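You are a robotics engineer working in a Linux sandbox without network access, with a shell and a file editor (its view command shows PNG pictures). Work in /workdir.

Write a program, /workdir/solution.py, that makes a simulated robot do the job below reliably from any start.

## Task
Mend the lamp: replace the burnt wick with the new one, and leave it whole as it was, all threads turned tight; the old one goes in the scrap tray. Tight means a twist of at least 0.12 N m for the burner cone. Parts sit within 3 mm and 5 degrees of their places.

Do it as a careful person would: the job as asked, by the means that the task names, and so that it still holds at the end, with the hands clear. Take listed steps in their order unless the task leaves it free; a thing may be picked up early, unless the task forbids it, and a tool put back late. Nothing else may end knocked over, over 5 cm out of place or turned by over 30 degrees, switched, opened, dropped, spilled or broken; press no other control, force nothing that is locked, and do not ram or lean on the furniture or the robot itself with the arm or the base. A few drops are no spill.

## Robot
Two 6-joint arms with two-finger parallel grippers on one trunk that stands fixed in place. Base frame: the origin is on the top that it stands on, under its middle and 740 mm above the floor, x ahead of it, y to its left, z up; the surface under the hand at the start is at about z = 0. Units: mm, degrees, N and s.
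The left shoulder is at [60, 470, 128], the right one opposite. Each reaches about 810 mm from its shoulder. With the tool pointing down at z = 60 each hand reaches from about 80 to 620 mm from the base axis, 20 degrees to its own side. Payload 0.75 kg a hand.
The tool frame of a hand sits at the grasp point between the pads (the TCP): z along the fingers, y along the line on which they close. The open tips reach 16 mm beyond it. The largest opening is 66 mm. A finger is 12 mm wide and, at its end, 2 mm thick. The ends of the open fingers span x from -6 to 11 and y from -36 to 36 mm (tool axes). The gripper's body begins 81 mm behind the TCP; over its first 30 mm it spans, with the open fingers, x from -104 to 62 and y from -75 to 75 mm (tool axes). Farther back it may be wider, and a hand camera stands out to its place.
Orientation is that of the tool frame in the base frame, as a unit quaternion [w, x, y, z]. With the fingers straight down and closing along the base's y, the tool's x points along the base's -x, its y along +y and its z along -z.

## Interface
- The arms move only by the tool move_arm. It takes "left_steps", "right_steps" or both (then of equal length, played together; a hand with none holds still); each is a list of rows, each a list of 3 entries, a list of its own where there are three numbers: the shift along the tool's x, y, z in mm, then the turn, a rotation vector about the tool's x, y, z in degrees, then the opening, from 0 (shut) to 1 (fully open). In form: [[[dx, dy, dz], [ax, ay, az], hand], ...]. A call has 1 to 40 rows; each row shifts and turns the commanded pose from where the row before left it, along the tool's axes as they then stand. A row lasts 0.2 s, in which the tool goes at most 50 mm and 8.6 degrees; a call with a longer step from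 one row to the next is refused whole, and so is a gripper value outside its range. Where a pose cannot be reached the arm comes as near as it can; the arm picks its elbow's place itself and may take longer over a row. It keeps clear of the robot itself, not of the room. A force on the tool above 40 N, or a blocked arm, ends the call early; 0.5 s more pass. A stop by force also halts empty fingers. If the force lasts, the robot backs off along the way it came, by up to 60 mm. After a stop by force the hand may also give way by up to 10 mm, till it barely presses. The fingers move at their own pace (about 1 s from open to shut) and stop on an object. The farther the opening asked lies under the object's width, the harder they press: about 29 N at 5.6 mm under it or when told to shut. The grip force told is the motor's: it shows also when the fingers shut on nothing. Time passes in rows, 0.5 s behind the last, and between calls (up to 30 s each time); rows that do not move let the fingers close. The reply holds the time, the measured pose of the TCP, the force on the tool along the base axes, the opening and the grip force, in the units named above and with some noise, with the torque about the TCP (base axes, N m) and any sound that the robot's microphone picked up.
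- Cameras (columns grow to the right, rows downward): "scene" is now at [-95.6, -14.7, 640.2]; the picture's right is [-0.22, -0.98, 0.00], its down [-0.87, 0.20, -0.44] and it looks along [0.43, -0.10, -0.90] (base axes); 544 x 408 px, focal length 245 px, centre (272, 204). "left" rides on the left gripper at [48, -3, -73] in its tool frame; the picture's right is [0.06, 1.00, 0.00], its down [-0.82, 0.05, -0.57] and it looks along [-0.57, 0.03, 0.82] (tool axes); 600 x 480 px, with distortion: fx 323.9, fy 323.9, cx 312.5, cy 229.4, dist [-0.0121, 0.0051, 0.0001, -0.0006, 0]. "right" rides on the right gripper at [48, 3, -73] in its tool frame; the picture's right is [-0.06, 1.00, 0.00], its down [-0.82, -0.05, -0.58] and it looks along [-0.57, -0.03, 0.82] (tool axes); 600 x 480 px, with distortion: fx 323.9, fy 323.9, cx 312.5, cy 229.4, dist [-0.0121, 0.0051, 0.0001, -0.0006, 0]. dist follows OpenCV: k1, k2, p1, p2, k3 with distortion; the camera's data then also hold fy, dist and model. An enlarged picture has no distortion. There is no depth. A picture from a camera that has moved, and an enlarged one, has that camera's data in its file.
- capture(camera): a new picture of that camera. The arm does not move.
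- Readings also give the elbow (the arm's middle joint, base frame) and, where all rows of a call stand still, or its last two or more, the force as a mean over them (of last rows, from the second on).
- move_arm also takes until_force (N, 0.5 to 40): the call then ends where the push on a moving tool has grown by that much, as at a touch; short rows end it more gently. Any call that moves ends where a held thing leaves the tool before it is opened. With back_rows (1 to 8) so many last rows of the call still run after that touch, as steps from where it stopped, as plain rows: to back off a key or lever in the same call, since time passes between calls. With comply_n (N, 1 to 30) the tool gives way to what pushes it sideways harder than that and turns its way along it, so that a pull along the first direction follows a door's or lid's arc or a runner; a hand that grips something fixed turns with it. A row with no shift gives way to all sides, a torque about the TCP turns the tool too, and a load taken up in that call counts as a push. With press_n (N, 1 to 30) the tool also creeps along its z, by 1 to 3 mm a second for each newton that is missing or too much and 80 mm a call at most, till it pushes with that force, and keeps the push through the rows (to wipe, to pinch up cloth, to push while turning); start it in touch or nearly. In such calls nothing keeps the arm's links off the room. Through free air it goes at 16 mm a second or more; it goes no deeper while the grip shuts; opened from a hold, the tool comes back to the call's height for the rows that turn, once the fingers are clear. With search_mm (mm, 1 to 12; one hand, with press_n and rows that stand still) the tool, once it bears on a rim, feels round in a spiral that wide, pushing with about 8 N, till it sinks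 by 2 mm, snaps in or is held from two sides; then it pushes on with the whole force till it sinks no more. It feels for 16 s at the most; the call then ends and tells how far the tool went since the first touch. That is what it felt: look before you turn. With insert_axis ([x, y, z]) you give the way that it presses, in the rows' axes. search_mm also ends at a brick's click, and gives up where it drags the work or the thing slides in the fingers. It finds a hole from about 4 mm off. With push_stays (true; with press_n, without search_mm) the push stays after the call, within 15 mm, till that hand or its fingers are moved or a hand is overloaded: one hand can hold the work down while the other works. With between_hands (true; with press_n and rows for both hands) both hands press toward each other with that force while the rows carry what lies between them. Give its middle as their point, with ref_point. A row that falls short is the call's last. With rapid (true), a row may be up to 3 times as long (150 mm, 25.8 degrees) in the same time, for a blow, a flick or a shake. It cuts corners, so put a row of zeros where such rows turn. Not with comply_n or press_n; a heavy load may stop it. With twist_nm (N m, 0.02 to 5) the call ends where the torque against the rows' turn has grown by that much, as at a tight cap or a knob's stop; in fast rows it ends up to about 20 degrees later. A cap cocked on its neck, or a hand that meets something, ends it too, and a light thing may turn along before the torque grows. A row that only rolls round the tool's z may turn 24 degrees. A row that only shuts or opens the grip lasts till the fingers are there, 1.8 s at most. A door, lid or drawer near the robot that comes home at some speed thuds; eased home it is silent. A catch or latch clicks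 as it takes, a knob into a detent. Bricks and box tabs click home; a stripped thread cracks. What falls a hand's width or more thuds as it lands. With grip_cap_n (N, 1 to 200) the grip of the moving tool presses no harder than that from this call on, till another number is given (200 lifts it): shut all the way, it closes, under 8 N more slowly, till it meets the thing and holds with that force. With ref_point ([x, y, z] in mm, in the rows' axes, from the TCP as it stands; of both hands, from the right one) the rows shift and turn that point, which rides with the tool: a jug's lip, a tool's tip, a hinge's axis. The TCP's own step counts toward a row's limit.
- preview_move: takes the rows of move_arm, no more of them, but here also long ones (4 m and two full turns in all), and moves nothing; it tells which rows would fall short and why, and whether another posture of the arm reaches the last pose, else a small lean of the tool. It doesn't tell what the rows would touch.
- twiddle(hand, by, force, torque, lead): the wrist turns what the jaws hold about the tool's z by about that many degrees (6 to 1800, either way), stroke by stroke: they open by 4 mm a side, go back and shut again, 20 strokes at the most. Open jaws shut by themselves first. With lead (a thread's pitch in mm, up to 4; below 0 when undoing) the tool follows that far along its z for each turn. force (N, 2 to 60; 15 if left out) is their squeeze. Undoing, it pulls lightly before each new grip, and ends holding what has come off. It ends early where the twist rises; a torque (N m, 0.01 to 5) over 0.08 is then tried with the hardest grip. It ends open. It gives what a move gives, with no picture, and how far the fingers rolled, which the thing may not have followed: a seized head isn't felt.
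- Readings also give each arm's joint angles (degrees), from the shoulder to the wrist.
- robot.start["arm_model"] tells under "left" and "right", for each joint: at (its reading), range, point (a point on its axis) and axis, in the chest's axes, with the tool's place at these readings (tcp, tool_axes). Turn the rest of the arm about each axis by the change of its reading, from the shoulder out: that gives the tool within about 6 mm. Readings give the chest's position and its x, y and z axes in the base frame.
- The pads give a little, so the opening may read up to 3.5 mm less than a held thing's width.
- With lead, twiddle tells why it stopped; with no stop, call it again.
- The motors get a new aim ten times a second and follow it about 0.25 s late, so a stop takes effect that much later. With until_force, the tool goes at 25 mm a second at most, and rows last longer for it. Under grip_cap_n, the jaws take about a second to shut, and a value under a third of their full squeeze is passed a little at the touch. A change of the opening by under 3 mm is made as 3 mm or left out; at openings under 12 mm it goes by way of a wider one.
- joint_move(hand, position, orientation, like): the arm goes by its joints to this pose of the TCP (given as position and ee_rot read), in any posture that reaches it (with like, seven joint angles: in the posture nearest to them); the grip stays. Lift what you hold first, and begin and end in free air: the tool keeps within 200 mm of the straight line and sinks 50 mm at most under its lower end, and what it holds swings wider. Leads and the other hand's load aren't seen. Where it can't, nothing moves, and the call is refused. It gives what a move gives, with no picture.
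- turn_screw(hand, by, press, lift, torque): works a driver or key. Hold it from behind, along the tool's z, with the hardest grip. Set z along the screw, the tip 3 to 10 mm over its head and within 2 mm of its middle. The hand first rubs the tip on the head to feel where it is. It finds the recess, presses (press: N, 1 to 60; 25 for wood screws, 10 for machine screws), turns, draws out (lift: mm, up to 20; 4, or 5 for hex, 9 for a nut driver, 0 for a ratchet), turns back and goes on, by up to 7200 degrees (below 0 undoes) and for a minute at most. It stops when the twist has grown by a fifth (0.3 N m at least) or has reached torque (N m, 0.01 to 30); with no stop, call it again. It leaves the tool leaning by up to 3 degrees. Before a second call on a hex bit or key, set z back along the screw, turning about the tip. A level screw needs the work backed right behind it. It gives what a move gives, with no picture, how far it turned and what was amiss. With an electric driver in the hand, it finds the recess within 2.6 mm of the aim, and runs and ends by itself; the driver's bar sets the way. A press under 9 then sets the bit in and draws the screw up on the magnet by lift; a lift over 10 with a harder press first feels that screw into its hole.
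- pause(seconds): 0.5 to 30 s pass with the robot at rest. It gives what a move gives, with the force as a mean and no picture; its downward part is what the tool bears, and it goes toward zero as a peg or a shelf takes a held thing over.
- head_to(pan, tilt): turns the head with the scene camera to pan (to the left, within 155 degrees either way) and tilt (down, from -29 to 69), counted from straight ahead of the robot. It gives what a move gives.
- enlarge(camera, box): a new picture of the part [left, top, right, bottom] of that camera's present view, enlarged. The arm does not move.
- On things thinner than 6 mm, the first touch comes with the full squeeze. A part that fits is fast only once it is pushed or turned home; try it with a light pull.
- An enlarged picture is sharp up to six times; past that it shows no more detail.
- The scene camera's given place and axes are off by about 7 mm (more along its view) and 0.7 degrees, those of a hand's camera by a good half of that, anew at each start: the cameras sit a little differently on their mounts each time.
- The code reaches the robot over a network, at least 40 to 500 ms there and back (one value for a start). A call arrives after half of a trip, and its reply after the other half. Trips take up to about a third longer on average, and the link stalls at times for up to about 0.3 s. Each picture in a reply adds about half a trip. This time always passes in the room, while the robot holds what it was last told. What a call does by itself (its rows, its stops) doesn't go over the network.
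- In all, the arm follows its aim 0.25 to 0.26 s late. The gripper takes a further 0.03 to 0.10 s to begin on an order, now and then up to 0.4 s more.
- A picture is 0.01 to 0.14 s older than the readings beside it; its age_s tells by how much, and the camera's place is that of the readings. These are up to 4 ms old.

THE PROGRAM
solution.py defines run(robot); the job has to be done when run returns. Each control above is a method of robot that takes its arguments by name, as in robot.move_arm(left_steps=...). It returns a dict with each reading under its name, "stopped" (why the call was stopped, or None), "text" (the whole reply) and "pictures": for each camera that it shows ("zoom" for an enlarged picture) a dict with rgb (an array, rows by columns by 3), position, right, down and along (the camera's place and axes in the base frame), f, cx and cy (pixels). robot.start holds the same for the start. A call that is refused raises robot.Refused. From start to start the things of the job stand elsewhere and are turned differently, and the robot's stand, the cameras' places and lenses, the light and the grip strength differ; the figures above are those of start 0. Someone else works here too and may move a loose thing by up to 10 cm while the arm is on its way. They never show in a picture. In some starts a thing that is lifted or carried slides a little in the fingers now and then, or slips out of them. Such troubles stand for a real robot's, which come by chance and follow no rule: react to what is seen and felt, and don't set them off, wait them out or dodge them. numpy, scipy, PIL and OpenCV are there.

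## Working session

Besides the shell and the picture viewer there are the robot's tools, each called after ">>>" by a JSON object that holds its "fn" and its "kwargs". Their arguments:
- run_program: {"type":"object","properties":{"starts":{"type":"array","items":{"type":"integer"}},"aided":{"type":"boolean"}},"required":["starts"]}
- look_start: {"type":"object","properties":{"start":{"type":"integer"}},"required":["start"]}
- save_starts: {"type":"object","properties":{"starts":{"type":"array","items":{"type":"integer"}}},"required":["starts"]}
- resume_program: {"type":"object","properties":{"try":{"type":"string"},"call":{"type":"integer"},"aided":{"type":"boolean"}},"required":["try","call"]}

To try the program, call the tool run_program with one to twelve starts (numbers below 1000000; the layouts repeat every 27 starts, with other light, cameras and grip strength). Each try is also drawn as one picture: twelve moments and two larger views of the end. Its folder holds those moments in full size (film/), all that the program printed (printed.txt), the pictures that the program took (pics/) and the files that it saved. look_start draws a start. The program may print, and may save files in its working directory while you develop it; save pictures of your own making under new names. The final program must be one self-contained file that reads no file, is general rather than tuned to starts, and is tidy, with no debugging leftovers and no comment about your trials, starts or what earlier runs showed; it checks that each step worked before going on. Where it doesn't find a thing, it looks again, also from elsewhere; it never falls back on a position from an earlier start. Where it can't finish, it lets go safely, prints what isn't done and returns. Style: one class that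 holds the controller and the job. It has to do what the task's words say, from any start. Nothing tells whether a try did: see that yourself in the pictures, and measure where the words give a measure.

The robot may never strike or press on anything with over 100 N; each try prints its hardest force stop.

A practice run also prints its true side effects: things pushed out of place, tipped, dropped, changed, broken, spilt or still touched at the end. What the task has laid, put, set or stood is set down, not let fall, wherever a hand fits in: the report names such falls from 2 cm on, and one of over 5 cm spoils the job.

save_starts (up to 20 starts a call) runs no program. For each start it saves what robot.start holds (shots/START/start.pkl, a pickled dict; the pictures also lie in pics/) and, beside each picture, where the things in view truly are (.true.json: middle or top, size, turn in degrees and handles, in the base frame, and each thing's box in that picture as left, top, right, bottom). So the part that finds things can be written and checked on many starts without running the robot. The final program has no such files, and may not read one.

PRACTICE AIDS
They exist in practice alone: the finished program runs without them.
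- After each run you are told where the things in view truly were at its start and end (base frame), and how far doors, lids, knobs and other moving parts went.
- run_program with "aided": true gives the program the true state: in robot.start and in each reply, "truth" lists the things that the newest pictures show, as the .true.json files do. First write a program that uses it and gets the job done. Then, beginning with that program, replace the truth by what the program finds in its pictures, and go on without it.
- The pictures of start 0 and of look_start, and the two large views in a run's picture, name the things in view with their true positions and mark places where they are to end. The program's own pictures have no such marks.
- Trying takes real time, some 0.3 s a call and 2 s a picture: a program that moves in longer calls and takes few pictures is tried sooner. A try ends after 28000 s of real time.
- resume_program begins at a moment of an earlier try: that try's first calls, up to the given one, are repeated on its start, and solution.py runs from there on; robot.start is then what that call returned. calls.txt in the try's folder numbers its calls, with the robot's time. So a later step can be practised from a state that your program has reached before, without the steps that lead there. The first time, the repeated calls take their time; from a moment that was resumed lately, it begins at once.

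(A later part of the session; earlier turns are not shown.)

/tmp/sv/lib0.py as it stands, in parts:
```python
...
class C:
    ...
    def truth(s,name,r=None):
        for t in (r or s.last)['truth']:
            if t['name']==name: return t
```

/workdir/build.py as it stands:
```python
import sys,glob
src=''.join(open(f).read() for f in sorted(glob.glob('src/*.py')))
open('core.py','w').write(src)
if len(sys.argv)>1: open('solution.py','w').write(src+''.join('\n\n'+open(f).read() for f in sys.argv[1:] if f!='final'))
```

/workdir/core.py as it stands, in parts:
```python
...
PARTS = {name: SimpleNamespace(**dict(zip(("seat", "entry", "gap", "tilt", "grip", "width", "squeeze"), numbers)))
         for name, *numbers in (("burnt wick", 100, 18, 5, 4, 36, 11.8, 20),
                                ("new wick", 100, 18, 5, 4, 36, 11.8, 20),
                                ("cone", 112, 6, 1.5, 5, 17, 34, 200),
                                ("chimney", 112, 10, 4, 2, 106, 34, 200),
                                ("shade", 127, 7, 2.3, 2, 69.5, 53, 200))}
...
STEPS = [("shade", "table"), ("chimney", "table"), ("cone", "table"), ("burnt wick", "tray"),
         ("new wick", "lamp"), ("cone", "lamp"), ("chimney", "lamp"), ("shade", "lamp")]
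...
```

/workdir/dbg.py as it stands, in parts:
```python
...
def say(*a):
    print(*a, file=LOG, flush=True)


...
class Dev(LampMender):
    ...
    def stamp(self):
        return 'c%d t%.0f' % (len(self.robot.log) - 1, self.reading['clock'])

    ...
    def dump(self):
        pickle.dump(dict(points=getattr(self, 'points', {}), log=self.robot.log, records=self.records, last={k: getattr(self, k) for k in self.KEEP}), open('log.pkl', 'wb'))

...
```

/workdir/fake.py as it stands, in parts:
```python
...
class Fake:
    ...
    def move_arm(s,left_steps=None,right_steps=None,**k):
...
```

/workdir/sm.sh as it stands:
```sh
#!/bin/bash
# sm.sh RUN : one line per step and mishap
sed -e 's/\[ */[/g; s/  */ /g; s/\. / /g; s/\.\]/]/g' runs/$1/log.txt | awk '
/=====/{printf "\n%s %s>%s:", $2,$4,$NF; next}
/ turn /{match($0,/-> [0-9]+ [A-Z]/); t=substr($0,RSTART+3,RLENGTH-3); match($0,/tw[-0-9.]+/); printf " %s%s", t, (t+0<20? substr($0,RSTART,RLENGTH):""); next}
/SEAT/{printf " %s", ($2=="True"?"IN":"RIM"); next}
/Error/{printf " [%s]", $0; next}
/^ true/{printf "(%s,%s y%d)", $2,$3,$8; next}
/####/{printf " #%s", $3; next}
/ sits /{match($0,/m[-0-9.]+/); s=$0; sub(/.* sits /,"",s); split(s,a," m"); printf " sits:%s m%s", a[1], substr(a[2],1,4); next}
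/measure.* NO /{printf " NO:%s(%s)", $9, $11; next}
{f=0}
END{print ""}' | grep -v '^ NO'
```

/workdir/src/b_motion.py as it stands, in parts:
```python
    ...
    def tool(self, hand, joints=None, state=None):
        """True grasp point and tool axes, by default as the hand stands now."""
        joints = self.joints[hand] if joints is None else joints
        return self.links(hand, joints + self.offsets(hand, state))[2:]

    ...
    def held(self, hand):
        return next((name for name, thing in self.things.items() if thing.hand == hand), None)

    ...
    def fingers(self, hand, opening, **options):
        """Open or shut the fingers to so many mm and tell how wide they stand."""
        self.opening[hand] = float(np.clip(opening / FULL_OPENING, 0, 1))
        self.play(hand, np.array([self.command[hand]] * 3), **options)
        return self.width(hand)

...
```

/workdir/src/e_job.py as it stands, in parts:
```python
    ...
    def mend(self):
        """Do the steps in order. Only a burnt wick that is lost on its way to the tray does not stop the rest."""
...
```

```bash
cd /workdir && cat > exp_e.py <<'E'
class Dropper(Dev):
    def bring(self, name, place):
        self.step = name, place
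        return super().bring(name, place)

    def squeeze(self, hand, name):
        super().squeeze(hand, name)
        self.level = self.tool(hand)[0][2] + (self.rng.uniform(12, 35) if name == 'shade' else 2)

    def follow(self, hand, path, *a, **k):
        name = self.held(hand)
        if name and self.step in self.todo and self.step[0] == name:
            rows = np.flatnonzero(self.tool(hand, np.array(path))[0][:, 2] > self.level)
            if len(rows):
                self.todo.remove(self.step)
                super().follow(hand, path[:rows[0] + 1], *a, rest=0)
                say('  DROP', name, 'at', self.tool(hand)[0]); print('DROP', *self.step)
                self.robot.move_arm(**{hand + '_steps': [[[0, 0, 0], [0, 0, 0], (PARTS[name].width + 8) / 66]] * 3})
                self.fingers(hand, 0)
        return super().follow(hand, path, *a, **k)

    def seat(self, hand, name, spin, above, attempt):
        if name == 'shade' and self.crooked:
            self.crooked = False; gap = PARTS[name].gap; PARTS[name].gap = 99; print('CROOKED')
            try: return super().seat(hand, name, spin, above, 36 + int(self.rng.integers(5)))
            finally: PARTS[name].gap = gap
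        return super().seat(hand, name, spin, above, attempt)


def run(robot):
    m = Dropper(robot)
    m.rng = np.random.default_rng(int(robot.start['pictures']['scene']['rgb'].sum()))
    plain = tuple(int(round(v)) for v in m.robot.truth['blue lamp base']['centre'][:2]) in ((76, 189), (258, -47))
    m.todo = [] if plain else [STEPS[0], STEPS[1], STEPS[3]]
    m.crooked = not plain
    try:
        m.mend()
        print('finished', m.stamp())
    except Exception as e:
        say(traceback.format_exc()); print('FAILED', m.stamp(), repr(e))
    finally:
        m.dump()
E
python3 build.py dbg.py exp_e.py && python3 -c "import solution"; rm -f log.txt
```

```text
(no output)
```

>>> {"fn": "run_program", "kwargs": {"starts": [0,4,227,18,20,250,248,249], "aided": true}}

```text
start 0: the program ran to its end; ended at 947 s after 579 calls; force stops 0; side effects: none; picture: runs/039_start0/film.png
truly, at the start (base frame, mm): blue lamp base middle [213.0, 139.0, 67.0], turned -74.0 degrees; new wick middle [212.0, -83.0, 26.0], turned 77.0 degrees; glass chimney middle [213.0, 139.0, 175.0], turned -74.0 degrees; lamp shade middle [213.0, 139.0, 165.0], turned -74.0 degrees; scrap tray top [31.0, -156.0, 4.0], turned -64.0 degrees; leaflet middle [300.0, 490.0, 133.0], turned -70.0 degrees
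truly, at the end (base frame, mm): blue lamp base middle [213.0, 146.0, 67.0], turned -75.0 degrees; glass chimney middle [212.0, 146.0, 175.0], turned -74.0 degrees; lamp shade middle [214.0, 147.0, 165.0], turned -103.0 degrees; burnt wick middle [34.0, -153.0, 12.0], turned 84.0 degrees; scrap tray top [31.0, -156.0, 4.0], turned -64.0 degrees; leaflet middle [300.0, 490.0, 133.0], turned -70.0 degrees
DROP shade table
The shade has slipped out of the fingers
DROP chimney table
DROP burnt wick tray
The shade has slipped out of the fingers
CROOKED
The shade does not sit as it should
The lamp is mended and the burnt wick is in the tray.
finished c579 t947

start 4: the program ran to its end; ended at 1075 s after 588 calls; force stops 0; side effects: none; picture: runs/039_start4/film.png
truly, at the start (base frame, mm): blue lamp base middle [17.0, 138.0, 67.0], turned -91.0 degrees; new wick middle [138.0, -140.0, 8.0], turned -3.0 degrees; glass chimney middle [17.0, 138.0, 175.0], turned -91.0 degrees; lamp shade middle [17.0, 138.0, 165.0], turned -91.0 degrees; burner cone middle [17.0, 138.0, 128.0], turned -91.0 degrees; scrap tray top [195.0, 175.0, 4.0], turned -176.0 degrees; leaflet middle [445.0, 413.0, 133.0], turned -76.0 degrees; scrap tray middle [195.0, 175.0, 11.0], turned -176.0 degrees
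truly, at the end (base frame, mm): blue lamp base middle [11.0, 144.0, 67.0], turned -97.0 degrees; glass chimney middle [11.0, 143.0, 175.0], turned -82.0 degrees; lamp shade middle [10.0, 143.0, 165.0], turned -135.0 degrees; burner cone middle [11.0, 144.0, 128.0], turned 109.0 degrees; burnt wick middle [192.0, 175.0, 12.0], turned 82.0 degrees; scrap tray top [195.0, 175.0, 4.0], turned -176.0 degrees; leaflet middle [445.0, 413.0, 133.0], turned -76.0 degrees; scrap tray middle [195.0, 175.0, 11.0], turned -176.0 degrees
DROP shade table
The shade has slipped out of the fingers
DROP chimney table
DROP burnt wick tray
CROOKED
The shade does not sit as it should
The lamp is mended and the burnt wick is in the tray.
finished c588 t1075

start 227: the program ran to its end; ended at 962 s after 563 calls; force stops 0; side effects: none; picture: runs/039_start227/film.png
truly, at the start (base frame, mm): blue lamp base middle [214.0, 57.0, 67.0], turned -96.0 degrees; new wick middle [16.0, -134.0, 26.0], turned 87.0 degrees; glass chimney middle [214.0, 57.0, 175.0], turned -96.0 degrees; lamp shade middle [214.0, 57.0, 165.0], turned -96.0 degrees; burner cone middle [214.0, 57.0, 128.0], turned -96.0 degrees; scrap tray top [131.0, -297.0, 4.0], turned -172.0 degrees; leaflet middle [410.0, 315.0, 133.0], turned -86.0 degrees; scrap tray middle [131.0, -297.0, 11.0], turned -172.0 degrees
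truly, at the end (base frame, mm): blue lamp base middle [207.0, 63.0, 67.0], turned -99.0 degrees; glass chimney middle [206.0, 63.0, 175.0], turned -117.0 degrees; lamp shade middle [208.0, 65.0, 165.0], turned 134.0 degrees; burnt wick middle [130.0, -297.0, 12.0], turned 139.0 degrees; scrap tray top [131.0, -297.0, 4.0], turned -172.0 degrees; leaflet middle [410.0, 315.0, 133.0], turned -86.0 degrees; scrap tray middle [131.0, -297.0, 11.0], turned -172.0 degrees
DROP shade table
The shade has slipped out of the fingers
DROP chimney table
DROP burnt wick tray
The chimney has slipped out of the fingers
CROOKED
The lamp is mended and the burnt wick is in the tray.
finished c563 t962

start 18: the program ran to its end; ended at 829 s after 469 calls; force stops 0; side effects: none; picture: runs/039_start18/film.png
truly, at the start (base frame, mm): blue lamp base middle [219.0, 74.0, 67.0], turned -119.0 degrees; new wick middle [71.0, 133.0, 26.0], turned 14.0 degrees; glass chimney middle [219.0, 74.0, 175.0], turned -119.0 degrees; lamp shade middle [219.0, 74.0, 165.0], turned -119.0 degrees; scrap tray top [219.0, -184.0, 4.0], turned -119.0 degrees; leaflet middle [305.0, 384.0, 133.0], turned -90.0 degrees; scrap tray middle [219.0, -184.0, 11.0], turned -119.0 degrees
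truly, at the end (base frame, mm): blue lamp base middle [216.0, 77.0, 67.0], turned -117.0 degrees; glass chimney middle [216.0, 77.0, 175.0], turned -130.0 degrees; lamp shade middle [216.0, 76.0, 165.0], turned -126.0 degrees; burnt wick middle [216.0, -169.0, 12.0], turned -167.0 degrees; scrap tray top [219.0, -184.0, 4.0], turned -119.0 degrees; leaflet middle [305.0, 384.0, 133.0], turned -90.0 degrees; scrap tray middle [219.0, -184.0, 11.0], turned -119.0 degrees
DROP shade table
The shade has slipped out of the fingers
DROP chimney table
DROP burnt wick tray
CROOKED
The lamp is mended and the burnt wick is in the tray.
finished c469 t828

start 20: the program ran to its end; ended at 1126 s after 564 calls; force stops 0; side effects: none; picture: runs/039_start20/film.png
truly, at the start (base frame, mm): blue lamp base middle [188.0, -4.0, 67.0], turned -59.0 degrees; new wick middle [173.0, 135.0, 26.0], turned -91.0 degrees; glass chimney middle [188.0, -4.0, 175.0], turned -59.0 degrees; lamp shade middle [188.0, -4.0, 165.0], turned -59.0 degrees; scrap tray top [122.0, -192.0, 4.0], turned -82.0 degrees; scrap tray middle [122.0, -192.0, 11.0], turned -82.0 degrees
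truly, at the end (base frame, mm): blue lamp base middle [186.0, -9.0, 67.0], turned -61.0 degrees; glass chimney middle [185.0, -9.0, 175.0], turned -55.0 degrees; lamp shade middle [183.0, -8.0, 169.0], turned -55.0 degrees; burnt wick middle [100.0, -187.0, 12.0], turned 81.0 degrees; scrap tray top [122.0, -192.0, 4.0], turned -82.0 degrees; leaflet middle [331.0, 515.0, 133.0], turned -87.0 degrees; scrap tray middle [122.0, -192.0, 11.0], turned -82.0 degrees
DROP shade table
The shade has slipped out of the fingers
DROP chimney table
DROP burnt wick tray
CROOKED
The shade does not sit as it should
The lamp is not where it was
The lamp is not where it was
The lamp is not where it was
Trouble: the shade could not be brought to the lamp
Not done: shade to the lamp
finished c564 t1126

start 250: the program ran to its end; ended at 847 s after 515 calls; force stops 0; side effects: none; picture: runs/039_start250/film.png
truly, at the start (base frame, mm): blue lamp base middle [75.0, 218.0, 67.0], turned -164.0 degrees; new wick middle [106.0, 54.0, 26.0], turned 117.0 degrees; glass chimney middle [75.0, 218.0, 175.0], turned -164.0 degrees; lamp shade middle [75.0, 218.0, 165.0], turned -164.0 degrees; scrap tray top [128.0, -160.0, 4.0], turned 84.0 degrees; leaflet middle [373.0, 464.0, 133.0], turned -102.0 degrees
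truly, at the end (base frame, mm): blue lamp base middle [76.0, 222.0, 67.0], turned -164.0 degrees; glass chimney middle [77.0, 222.0, 175.0], turned -169.0 degrees; lamp shade middle [76.0, 221.0, 165.0], turned -174.0 degrees; burnt wick middle [133.0, -143.0, 12.0], turned 165.0 degrees; scrap tray top [128.0, -160.0, 4.0], turned 84.0 degrees; leaflet middle [373.0, 464.0, 133.0], turned -102.0 degrees; scrap tray middle [128.0, -160.0, 11.0], turned 84.0 degrees
DROP shade table
The shade has slipped out of the fingers
DROP chimney table
DROP burnt wick tray
CROOKED
The shade does not sit as it should
The lamp is mended and the burnt wick is in the tray.
finished c515 t847

start 248: the program ran to its end; ended at 727 s after 446 calls; force stops 0; side effects: none; picture: runs/039_start248/film.png
truly, at the start (base frame, mm): blue lamp base middle [76.0, 189.0, 67.0], turned -109.0 degrees; new wick middle [263.0, 3.0, 26.0], turned -47.0 degrees; glass chimney middle [76.0, 189.0, 175.0], turned -109.0 degrees; lamp shade middle [76.0, 189.0, 165.0], turned -109.0 degrees; scrap tray top [241.0, -202.0, 4.0], turned -98.0 degrees; leaflet middle [380.0, 457.0, 133.0], turned -85.0 degrees; scrap tray middle [241.0, -202.0, 11.0], turned -98.0 degrees
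truly, at the end (base frame, mm): blue lamp base middle [77.0, 194.0, 67.0], turned -108.0 degrees; glass chimney middle [76.0, 194.0, 175.0], turned -86.0 degrees; lamp shade middle [76.0, 193.0, 165.0], turned -99.0 degrees; burnt wick middle [229.0, -182.0, 12.0], turned -169.0 degrees; scrap tray top [241.0, -202.0, 4.0], turned -98.0 degrees; leaflet middle [380.0, 457.0, 133.0], turned -85.0 degrees; scrap tray middle [241.0, -202.0, 11.0], turned -98.0 degrees
The chimney has slipped out of the fingers
The lamp is mended and the burnt wick is in the tray.
finished c446 t726

start 249: the program ran to its end; ended at 605 s after 310 calls; force stops 0; side effects: lamp cone is still touched; picture: runs/039_start249/film.png
truly, at the start (base frame, mm): blue lamp base middle [258.0, -47.0, 67.0], turned -20.0 degrees; new wick middle [138.0, 126.0, 26.0], turned 43.0 degrees; glass chimney middle [258.0, -47.0, 175.0], turned -20.0 degrees; lamp shade middle [258.0, -47.0, 165.0], turned -20.0 degrees; scrap tray top [217.0, -242.0, 4.0], turned -102.0 degrees; leaflet middle [450.0, 367.0, 133.0], turned -97.0 degrees; scrap tray middle [217.0, -242.0, 11.0], turned -102.0 degrees
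truly, at the end (base frame, mm): blue lamp base middle [224.0, -405.0, 282.0], turned 147.0 degrees; new wick middle [223.0, -409.0, 341.0], turned -155.0 degrees; glass chimney middle [376.0, -137.0, 63.0], turned -39.0 degrees; lamp shade middle [379.0, -276.0, 38.0], turned -60.0 degrees; burner cone middle [223.0, -409.0, 347.0], turned -24.0 degrees; burnt wick middle [212.0, -240.0, 12.0], turned -135.0 degrees; scrap tray top [217.0, -242.0, 4.0], turned -102.0 degrees; leaflet middle [450.0, 367.0, 133.0], turned -97.0 degrees; scrap tray middle [217.0, -242.0, 11.0], turned -102.0 degrees
The lamp is not where it was
Trouble: the lamp is nowhere to be seen
Trouble: lamp
Not done: cone to the lamp, chimney to the lamp, shade to the lamp
finished c310 t604
```

```bash
cd /workdir && cp final_037.py solution.py; ./sm.sh 039_start249 | cut -c1-300; n=$(grep -n "SEAT" runs/039_start249/log.txt | tail -1 | cut -d: -f1); sed -n "$((n-5)),$((n+42))p" runs/039_start249/log.txt | sed -e 's/\[ */[/g; s/  */ /g; s/\. / /g; s/\.\]/]/g; s/ shot [0-9]* rec [0-9]*//; s/ right / /; s/measure //' | cut -c1-175
```

```text
c14 shade>table:
c44 chimney>table:
c73 cone>table: 40 T([258,-47] y-19) 299 T([258,-47] y-20) 300 T([258,-47] y-20) 170 T([258,-47] y-20)
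c161 burnt>tray:
c198 new>lamp: IN sits:new wick True m0.48
c248 cone>lamp: RIM NO:lamp(m0.18) #lamp
% ',>place): #recover', [ raise RuntimeError(f"the {name} is nowhere to be seen")] [RuntimeError: the lamp is nowhere to be seen] [KeyError: 'lamp']
 c279 t489 feel 1.4 tcp [262.6 -50.2 144.1] err [1.9 -0.4 2 ] F [8.2, 12.1, 4.4] Tz 0.01 w 32.0 q [65 22 76 0 82 -146]
 c280 t490 feel -1.1 tcp [263.1 -50.2 143.7] err [2.4 -0.4 1.6] F [11.0, 13.9, 8.3] Tz 0.02 w 32.0 q [65 21 77 0 81 -146]
 c281 t491 feel -3.6 tcp [263.3 -49.9 143.6] err [2.6 -0.1 1.5] F [10.0, 10.2, 16.7] Tz 0.02 w 31.9 q [65 21 77 0 81 -146]
 relax: F [10.0, 10.2, 16.7] Tz 0.02 moved [-0 0 0]
 c283 t495 move*1 tcp [256.8 -48.8 182.7] err [-3.9 1 -7.3] F [-7.9, -18.1, -13.3] Tz 0.04 w 31.9 q [65 21 69 1 90 -145]
 SEAT False
 choose 0.9 [260.7 -49.8 138.1] z [0.01, 0.01, -1.0]
 c284 t497 travel tcp [201.2 0.3 201.1] err [1.7 -1.3 1 ] F [-6.6, -22.6, -17.0] Tz 0.05 w 31.9 q [74 28 56 0 97 -137]
 c285 t497 cone ok m0.44 q0.45 s2 [201.5 0.2 174.8] d[-1 0 0.3] inhand [-0.1 0 26.3] rot [-0.2 -1.8] true [197 2] z173 tilt 1 yaw 168.0
 choose 0.9 [261.2 -49.6 138.4] z [0.03, 0.02, -1.0]
 c286 t500 travel tcp [262.2 -48.2 180.1] err [1.7 0.8 -10.3] F [9.2, 20.5, -0.9] Tz 0.01 w 31.9 q [65 21 70 0 89 -145]
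 c287 t500 lamp NO m0.18 q0.18 s1 [261.8 -49.2 0 ] d[0 0 0] true [258 -48] z35 tilt 1 yaw -21.0
 #### recover lamp
 c289 t505 move*1 tcp [260.6 -51.1 279.4] err [-1.5 -2.7 9.2] F [-9.7, -21.2, -20.7] Tz -0.01 w 31.9 q [65 24 46 -0 108 -145]
 c290 t513 travel tcp [226.9 -410.2 358.4] err [-2.2 -1.9 -1.6] F [7.6, 3.6, 2.7] Tz -0.01 w 31.9 q [18 -28 91 2 117 -1]
 c292 t517 travel left tcp [209.4 366 359.3] err [1.9 -0.8 -0.7] F [-4.4, 5.0, -7.6] Tz 0.01 w 66.0 q [-35 -28 91 1 118 -1]
 c294 t519 travel left tcp [136.4 309 360.4] err [0.3 2 0.4] F [3.8, -4.3, 6.2] Tz 0.03 w 66.0 q [-65 -29 91 2 118 -2]
 c296 t522 travel left tcp [58.5 288.8 360.5] err [-1.5 -1.3 0.5] F [1.0, 5.3, -9.8] Tz -0.11 w 66.0 q [-90 -28 91 1 118 -1]
 search lamp 13s [(np.float64(0.47), [408.0, 239.0, 0.0]), (np.float64(0.42), [406.0, 264.0, -0.0]), (np.float64(0.31), [341.0, 255.0, 0.0]), (np.float64(0.28), [435.0, 308.0,
 c299 t540 travel left tcp [229.7 410.4 359.2] err [0.5 1.8 -0.8] F [3.1, -2.8, 3.7] Tz 0.04 w 66.0 q [-20 -29 92 2 118 -2]
 c300 t542 travel left tcp [264.5 222.7 322.4] err [-1.1 -2.3 2.4] F [-5.1, 7.7, -5.9] Tz 0.06 w 66.0 q [-50 -6 78 1 108 -1]
 c302 t545 travel left tcp [87.8 151.5 318.5] err [-0.1 0.2 -1.5] F [1.2, -1.0, -1.0] Tz -0.05 w 66.0 q [-86 -6 79 2 107 -2]
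 c304 t549 travel left tcp [229.8 407 358.2] err [0.7 -1.5 -1.8] F [7.6, -3.4, 5.8] Tz 0.07 w 66.0 q [-20 -28 92 1 118 -1]
 search lamp 19s [(np.float64(0.46), [407.0, 247.0, 0.0]), (np.float64(0.28), [436.0, 307.0, 0.0]), (np.float64(0.28), [325.0, 270.0, 0.0]), (np.float64(0.26), [302.0, 241.0, 
 c305 t570 travel left tcp [320.2 163.1 317.1] err [3.1 -0.6 -2.9] F [-7.9, 10.5, -8.5] Tz 0.02 w 66.0 q [-50 12 57 2 113 -2]
 c307 t573 travel left tcp [93.7 71.9 314.6] err [-1.1 0.2 -5.4] F [0.9, -0.8, -5.6] Tz 0.04 w 66.0 q [-85 11 58 1 112 -1]
 c309 t577 travel left tcp [227.3 412.8 362.1] err [-1.9 4.3 2.1] F [6.4, -2.9, 7.5] Tz 0.05 w 66.0 q [-18 -29 91 0 118 0]
 search lamp 27s [(np.float64(0.47), [405.0, 250.0, 0.0]), (np.float64(0.43), [419.0, 251.0, -0.0]), (np.float64(0.35), [341.0, 243.0, -0.0]), (np.float64(0.3), [328.0, 259.0,
Traceback (most recent call last):
 File "solution.py", line 1608, in logged
 try: action(*a)
 ~~~~~~^^^^
 File "solution.py", line 1700, in bring
 return super().bring(name, place)
 ~~~~~~~~~~~~~^^^^^^^^^^^^^
 File "solution.py", line 1678, in bring
 self.checkpoint('%s>%s' % (name.replace(' ', ''), place)); say('=====', self.stamp(), name, place); return super().bring(name, place)
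 ~~~~~~~~~~~~~^^^^^^^^^^^^^
 File "solution.py", line 1427, in bring
 self.recover(missing[-1])
 ~~~~~~~~~~~~^^^^^^^^^^^^^
 File "solution.py", line 1613, in recover
 say(' #### recover', name); return super().recover(name)
 ~~~~~~~~~~~~~~~^^^^^^
 File "solution.py", line 1482, in recover
 self.look_around(["lamp"])
 ~~~~~~~~~~~~~~~~^^^^^^^^^^
 File "solution.py", line 914, in look_around
```

```bash
cd /workdir && n=$(grep -n "sits shade False" runs/039_start20/log.txt | tail -1 | cut -d: -f1); sed -n "$((n-1)),$((n+26))p" runs/039_start20/log.txt | sed -e 's/\[ */[/g; s/  */ /g; s/\. / /g; s/\.\]/]/g; s/measure //; s/np.float64//g' | grep -v travel | cut -c1-175
```

```text
 c497 t955 shot 80 rec 174 right lamp ok m0.30 q0.30 s0 [185.6 -9 0 ] d[-0 -0 0] true [186 -9] z0 tilt 0 yaw -61.0
 c497 t955 shot 80 sits shade False m0.64 q0.66 s8 d[-4.4 3.6 4.1 1.5 6 0 ] true [183 -8] z123 tilt 6 yaw -55.0 | true [186 -9] z0 tilt 0 yaw -61.0
 #### recover shade
 c500 t961 move*1 right tcp [131.3 -211.4 310.1] err [-0.2 -0.6 1.2] F [-2.0, -9.3, -9.8] Tz 0.0 w 65.5 q [75 -16 91 -2 103 -1]
 search lamp 15s [((0.61), [194.0, -27.0, -0.0]), ((0.61), [179.0, 5.0, 0.0]), ((0.59), [185.0, -9.0, -0.0]), ((0.53), [217.0, -0.0, 0.0])]
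 c514 t983 shot 86 rec 181 scene lamp NO m0.44 q0.44 s1 [194.5 -27.1 -0 ] d[0 0 0] true [186 -9] z0 tilt 0 yaw -61.0
 c514 t983 shot 84 rec 182 right lamp NO m0.28 q0.29 s1 [194.5 -27.1 -0 ] d[0 0 0] true [186 -9] z0 tilt 0 yaw -61.0
 c514 t983 shot 85 rec 183 right lamp NO m0.32 q0.32 s1 [194.5 -27.1 -0 ] d[0 0 0] true [186 -9] z0 tilt 0 yaw -61.0
 c514 t983 shot 82 rec 184 left lamp NO m0.29 q0.29 s2 [194.5 -27.1 -0 ] d[0 0 0] true [186 -9] z0 tilt 0 yaw -61.0
 c514 t983 shot 83 rec 185 left lamp NO m0.30 q0.31 s3 [194.5 -27.1 -0 ] d[0 0 0] true [186 -9] z0 tilt 0 yaw -61.0
 c514 t983 shot 81 rec 186 left lamp NO m0.24 q0.42 s11 [194.5 -27.1 -0 ] d[0 0 0] true [186 -9] z0 tilt 0 yaw -61.0
 grasp right 1.3 z [0.09, 0.33, -0.94] hover 63 lift 122
 c518 t1008 shot 87 rec 188 right lamp NO m0.12 q0.14 s5 [194.5 -27.1 -0 ] d[0 0 0] true [186 -9] z0 tilt 0 yaw -61.0
 #### recover lamp
 c521 t1014 move*1 right tcp [191.3 -26.6 327.1] err [0.7 0.5 0.1] F [-5.0, -15.6, -12.3] Tz -0.05 w 65.5 q [74 11 59 -1 90 -3]
```

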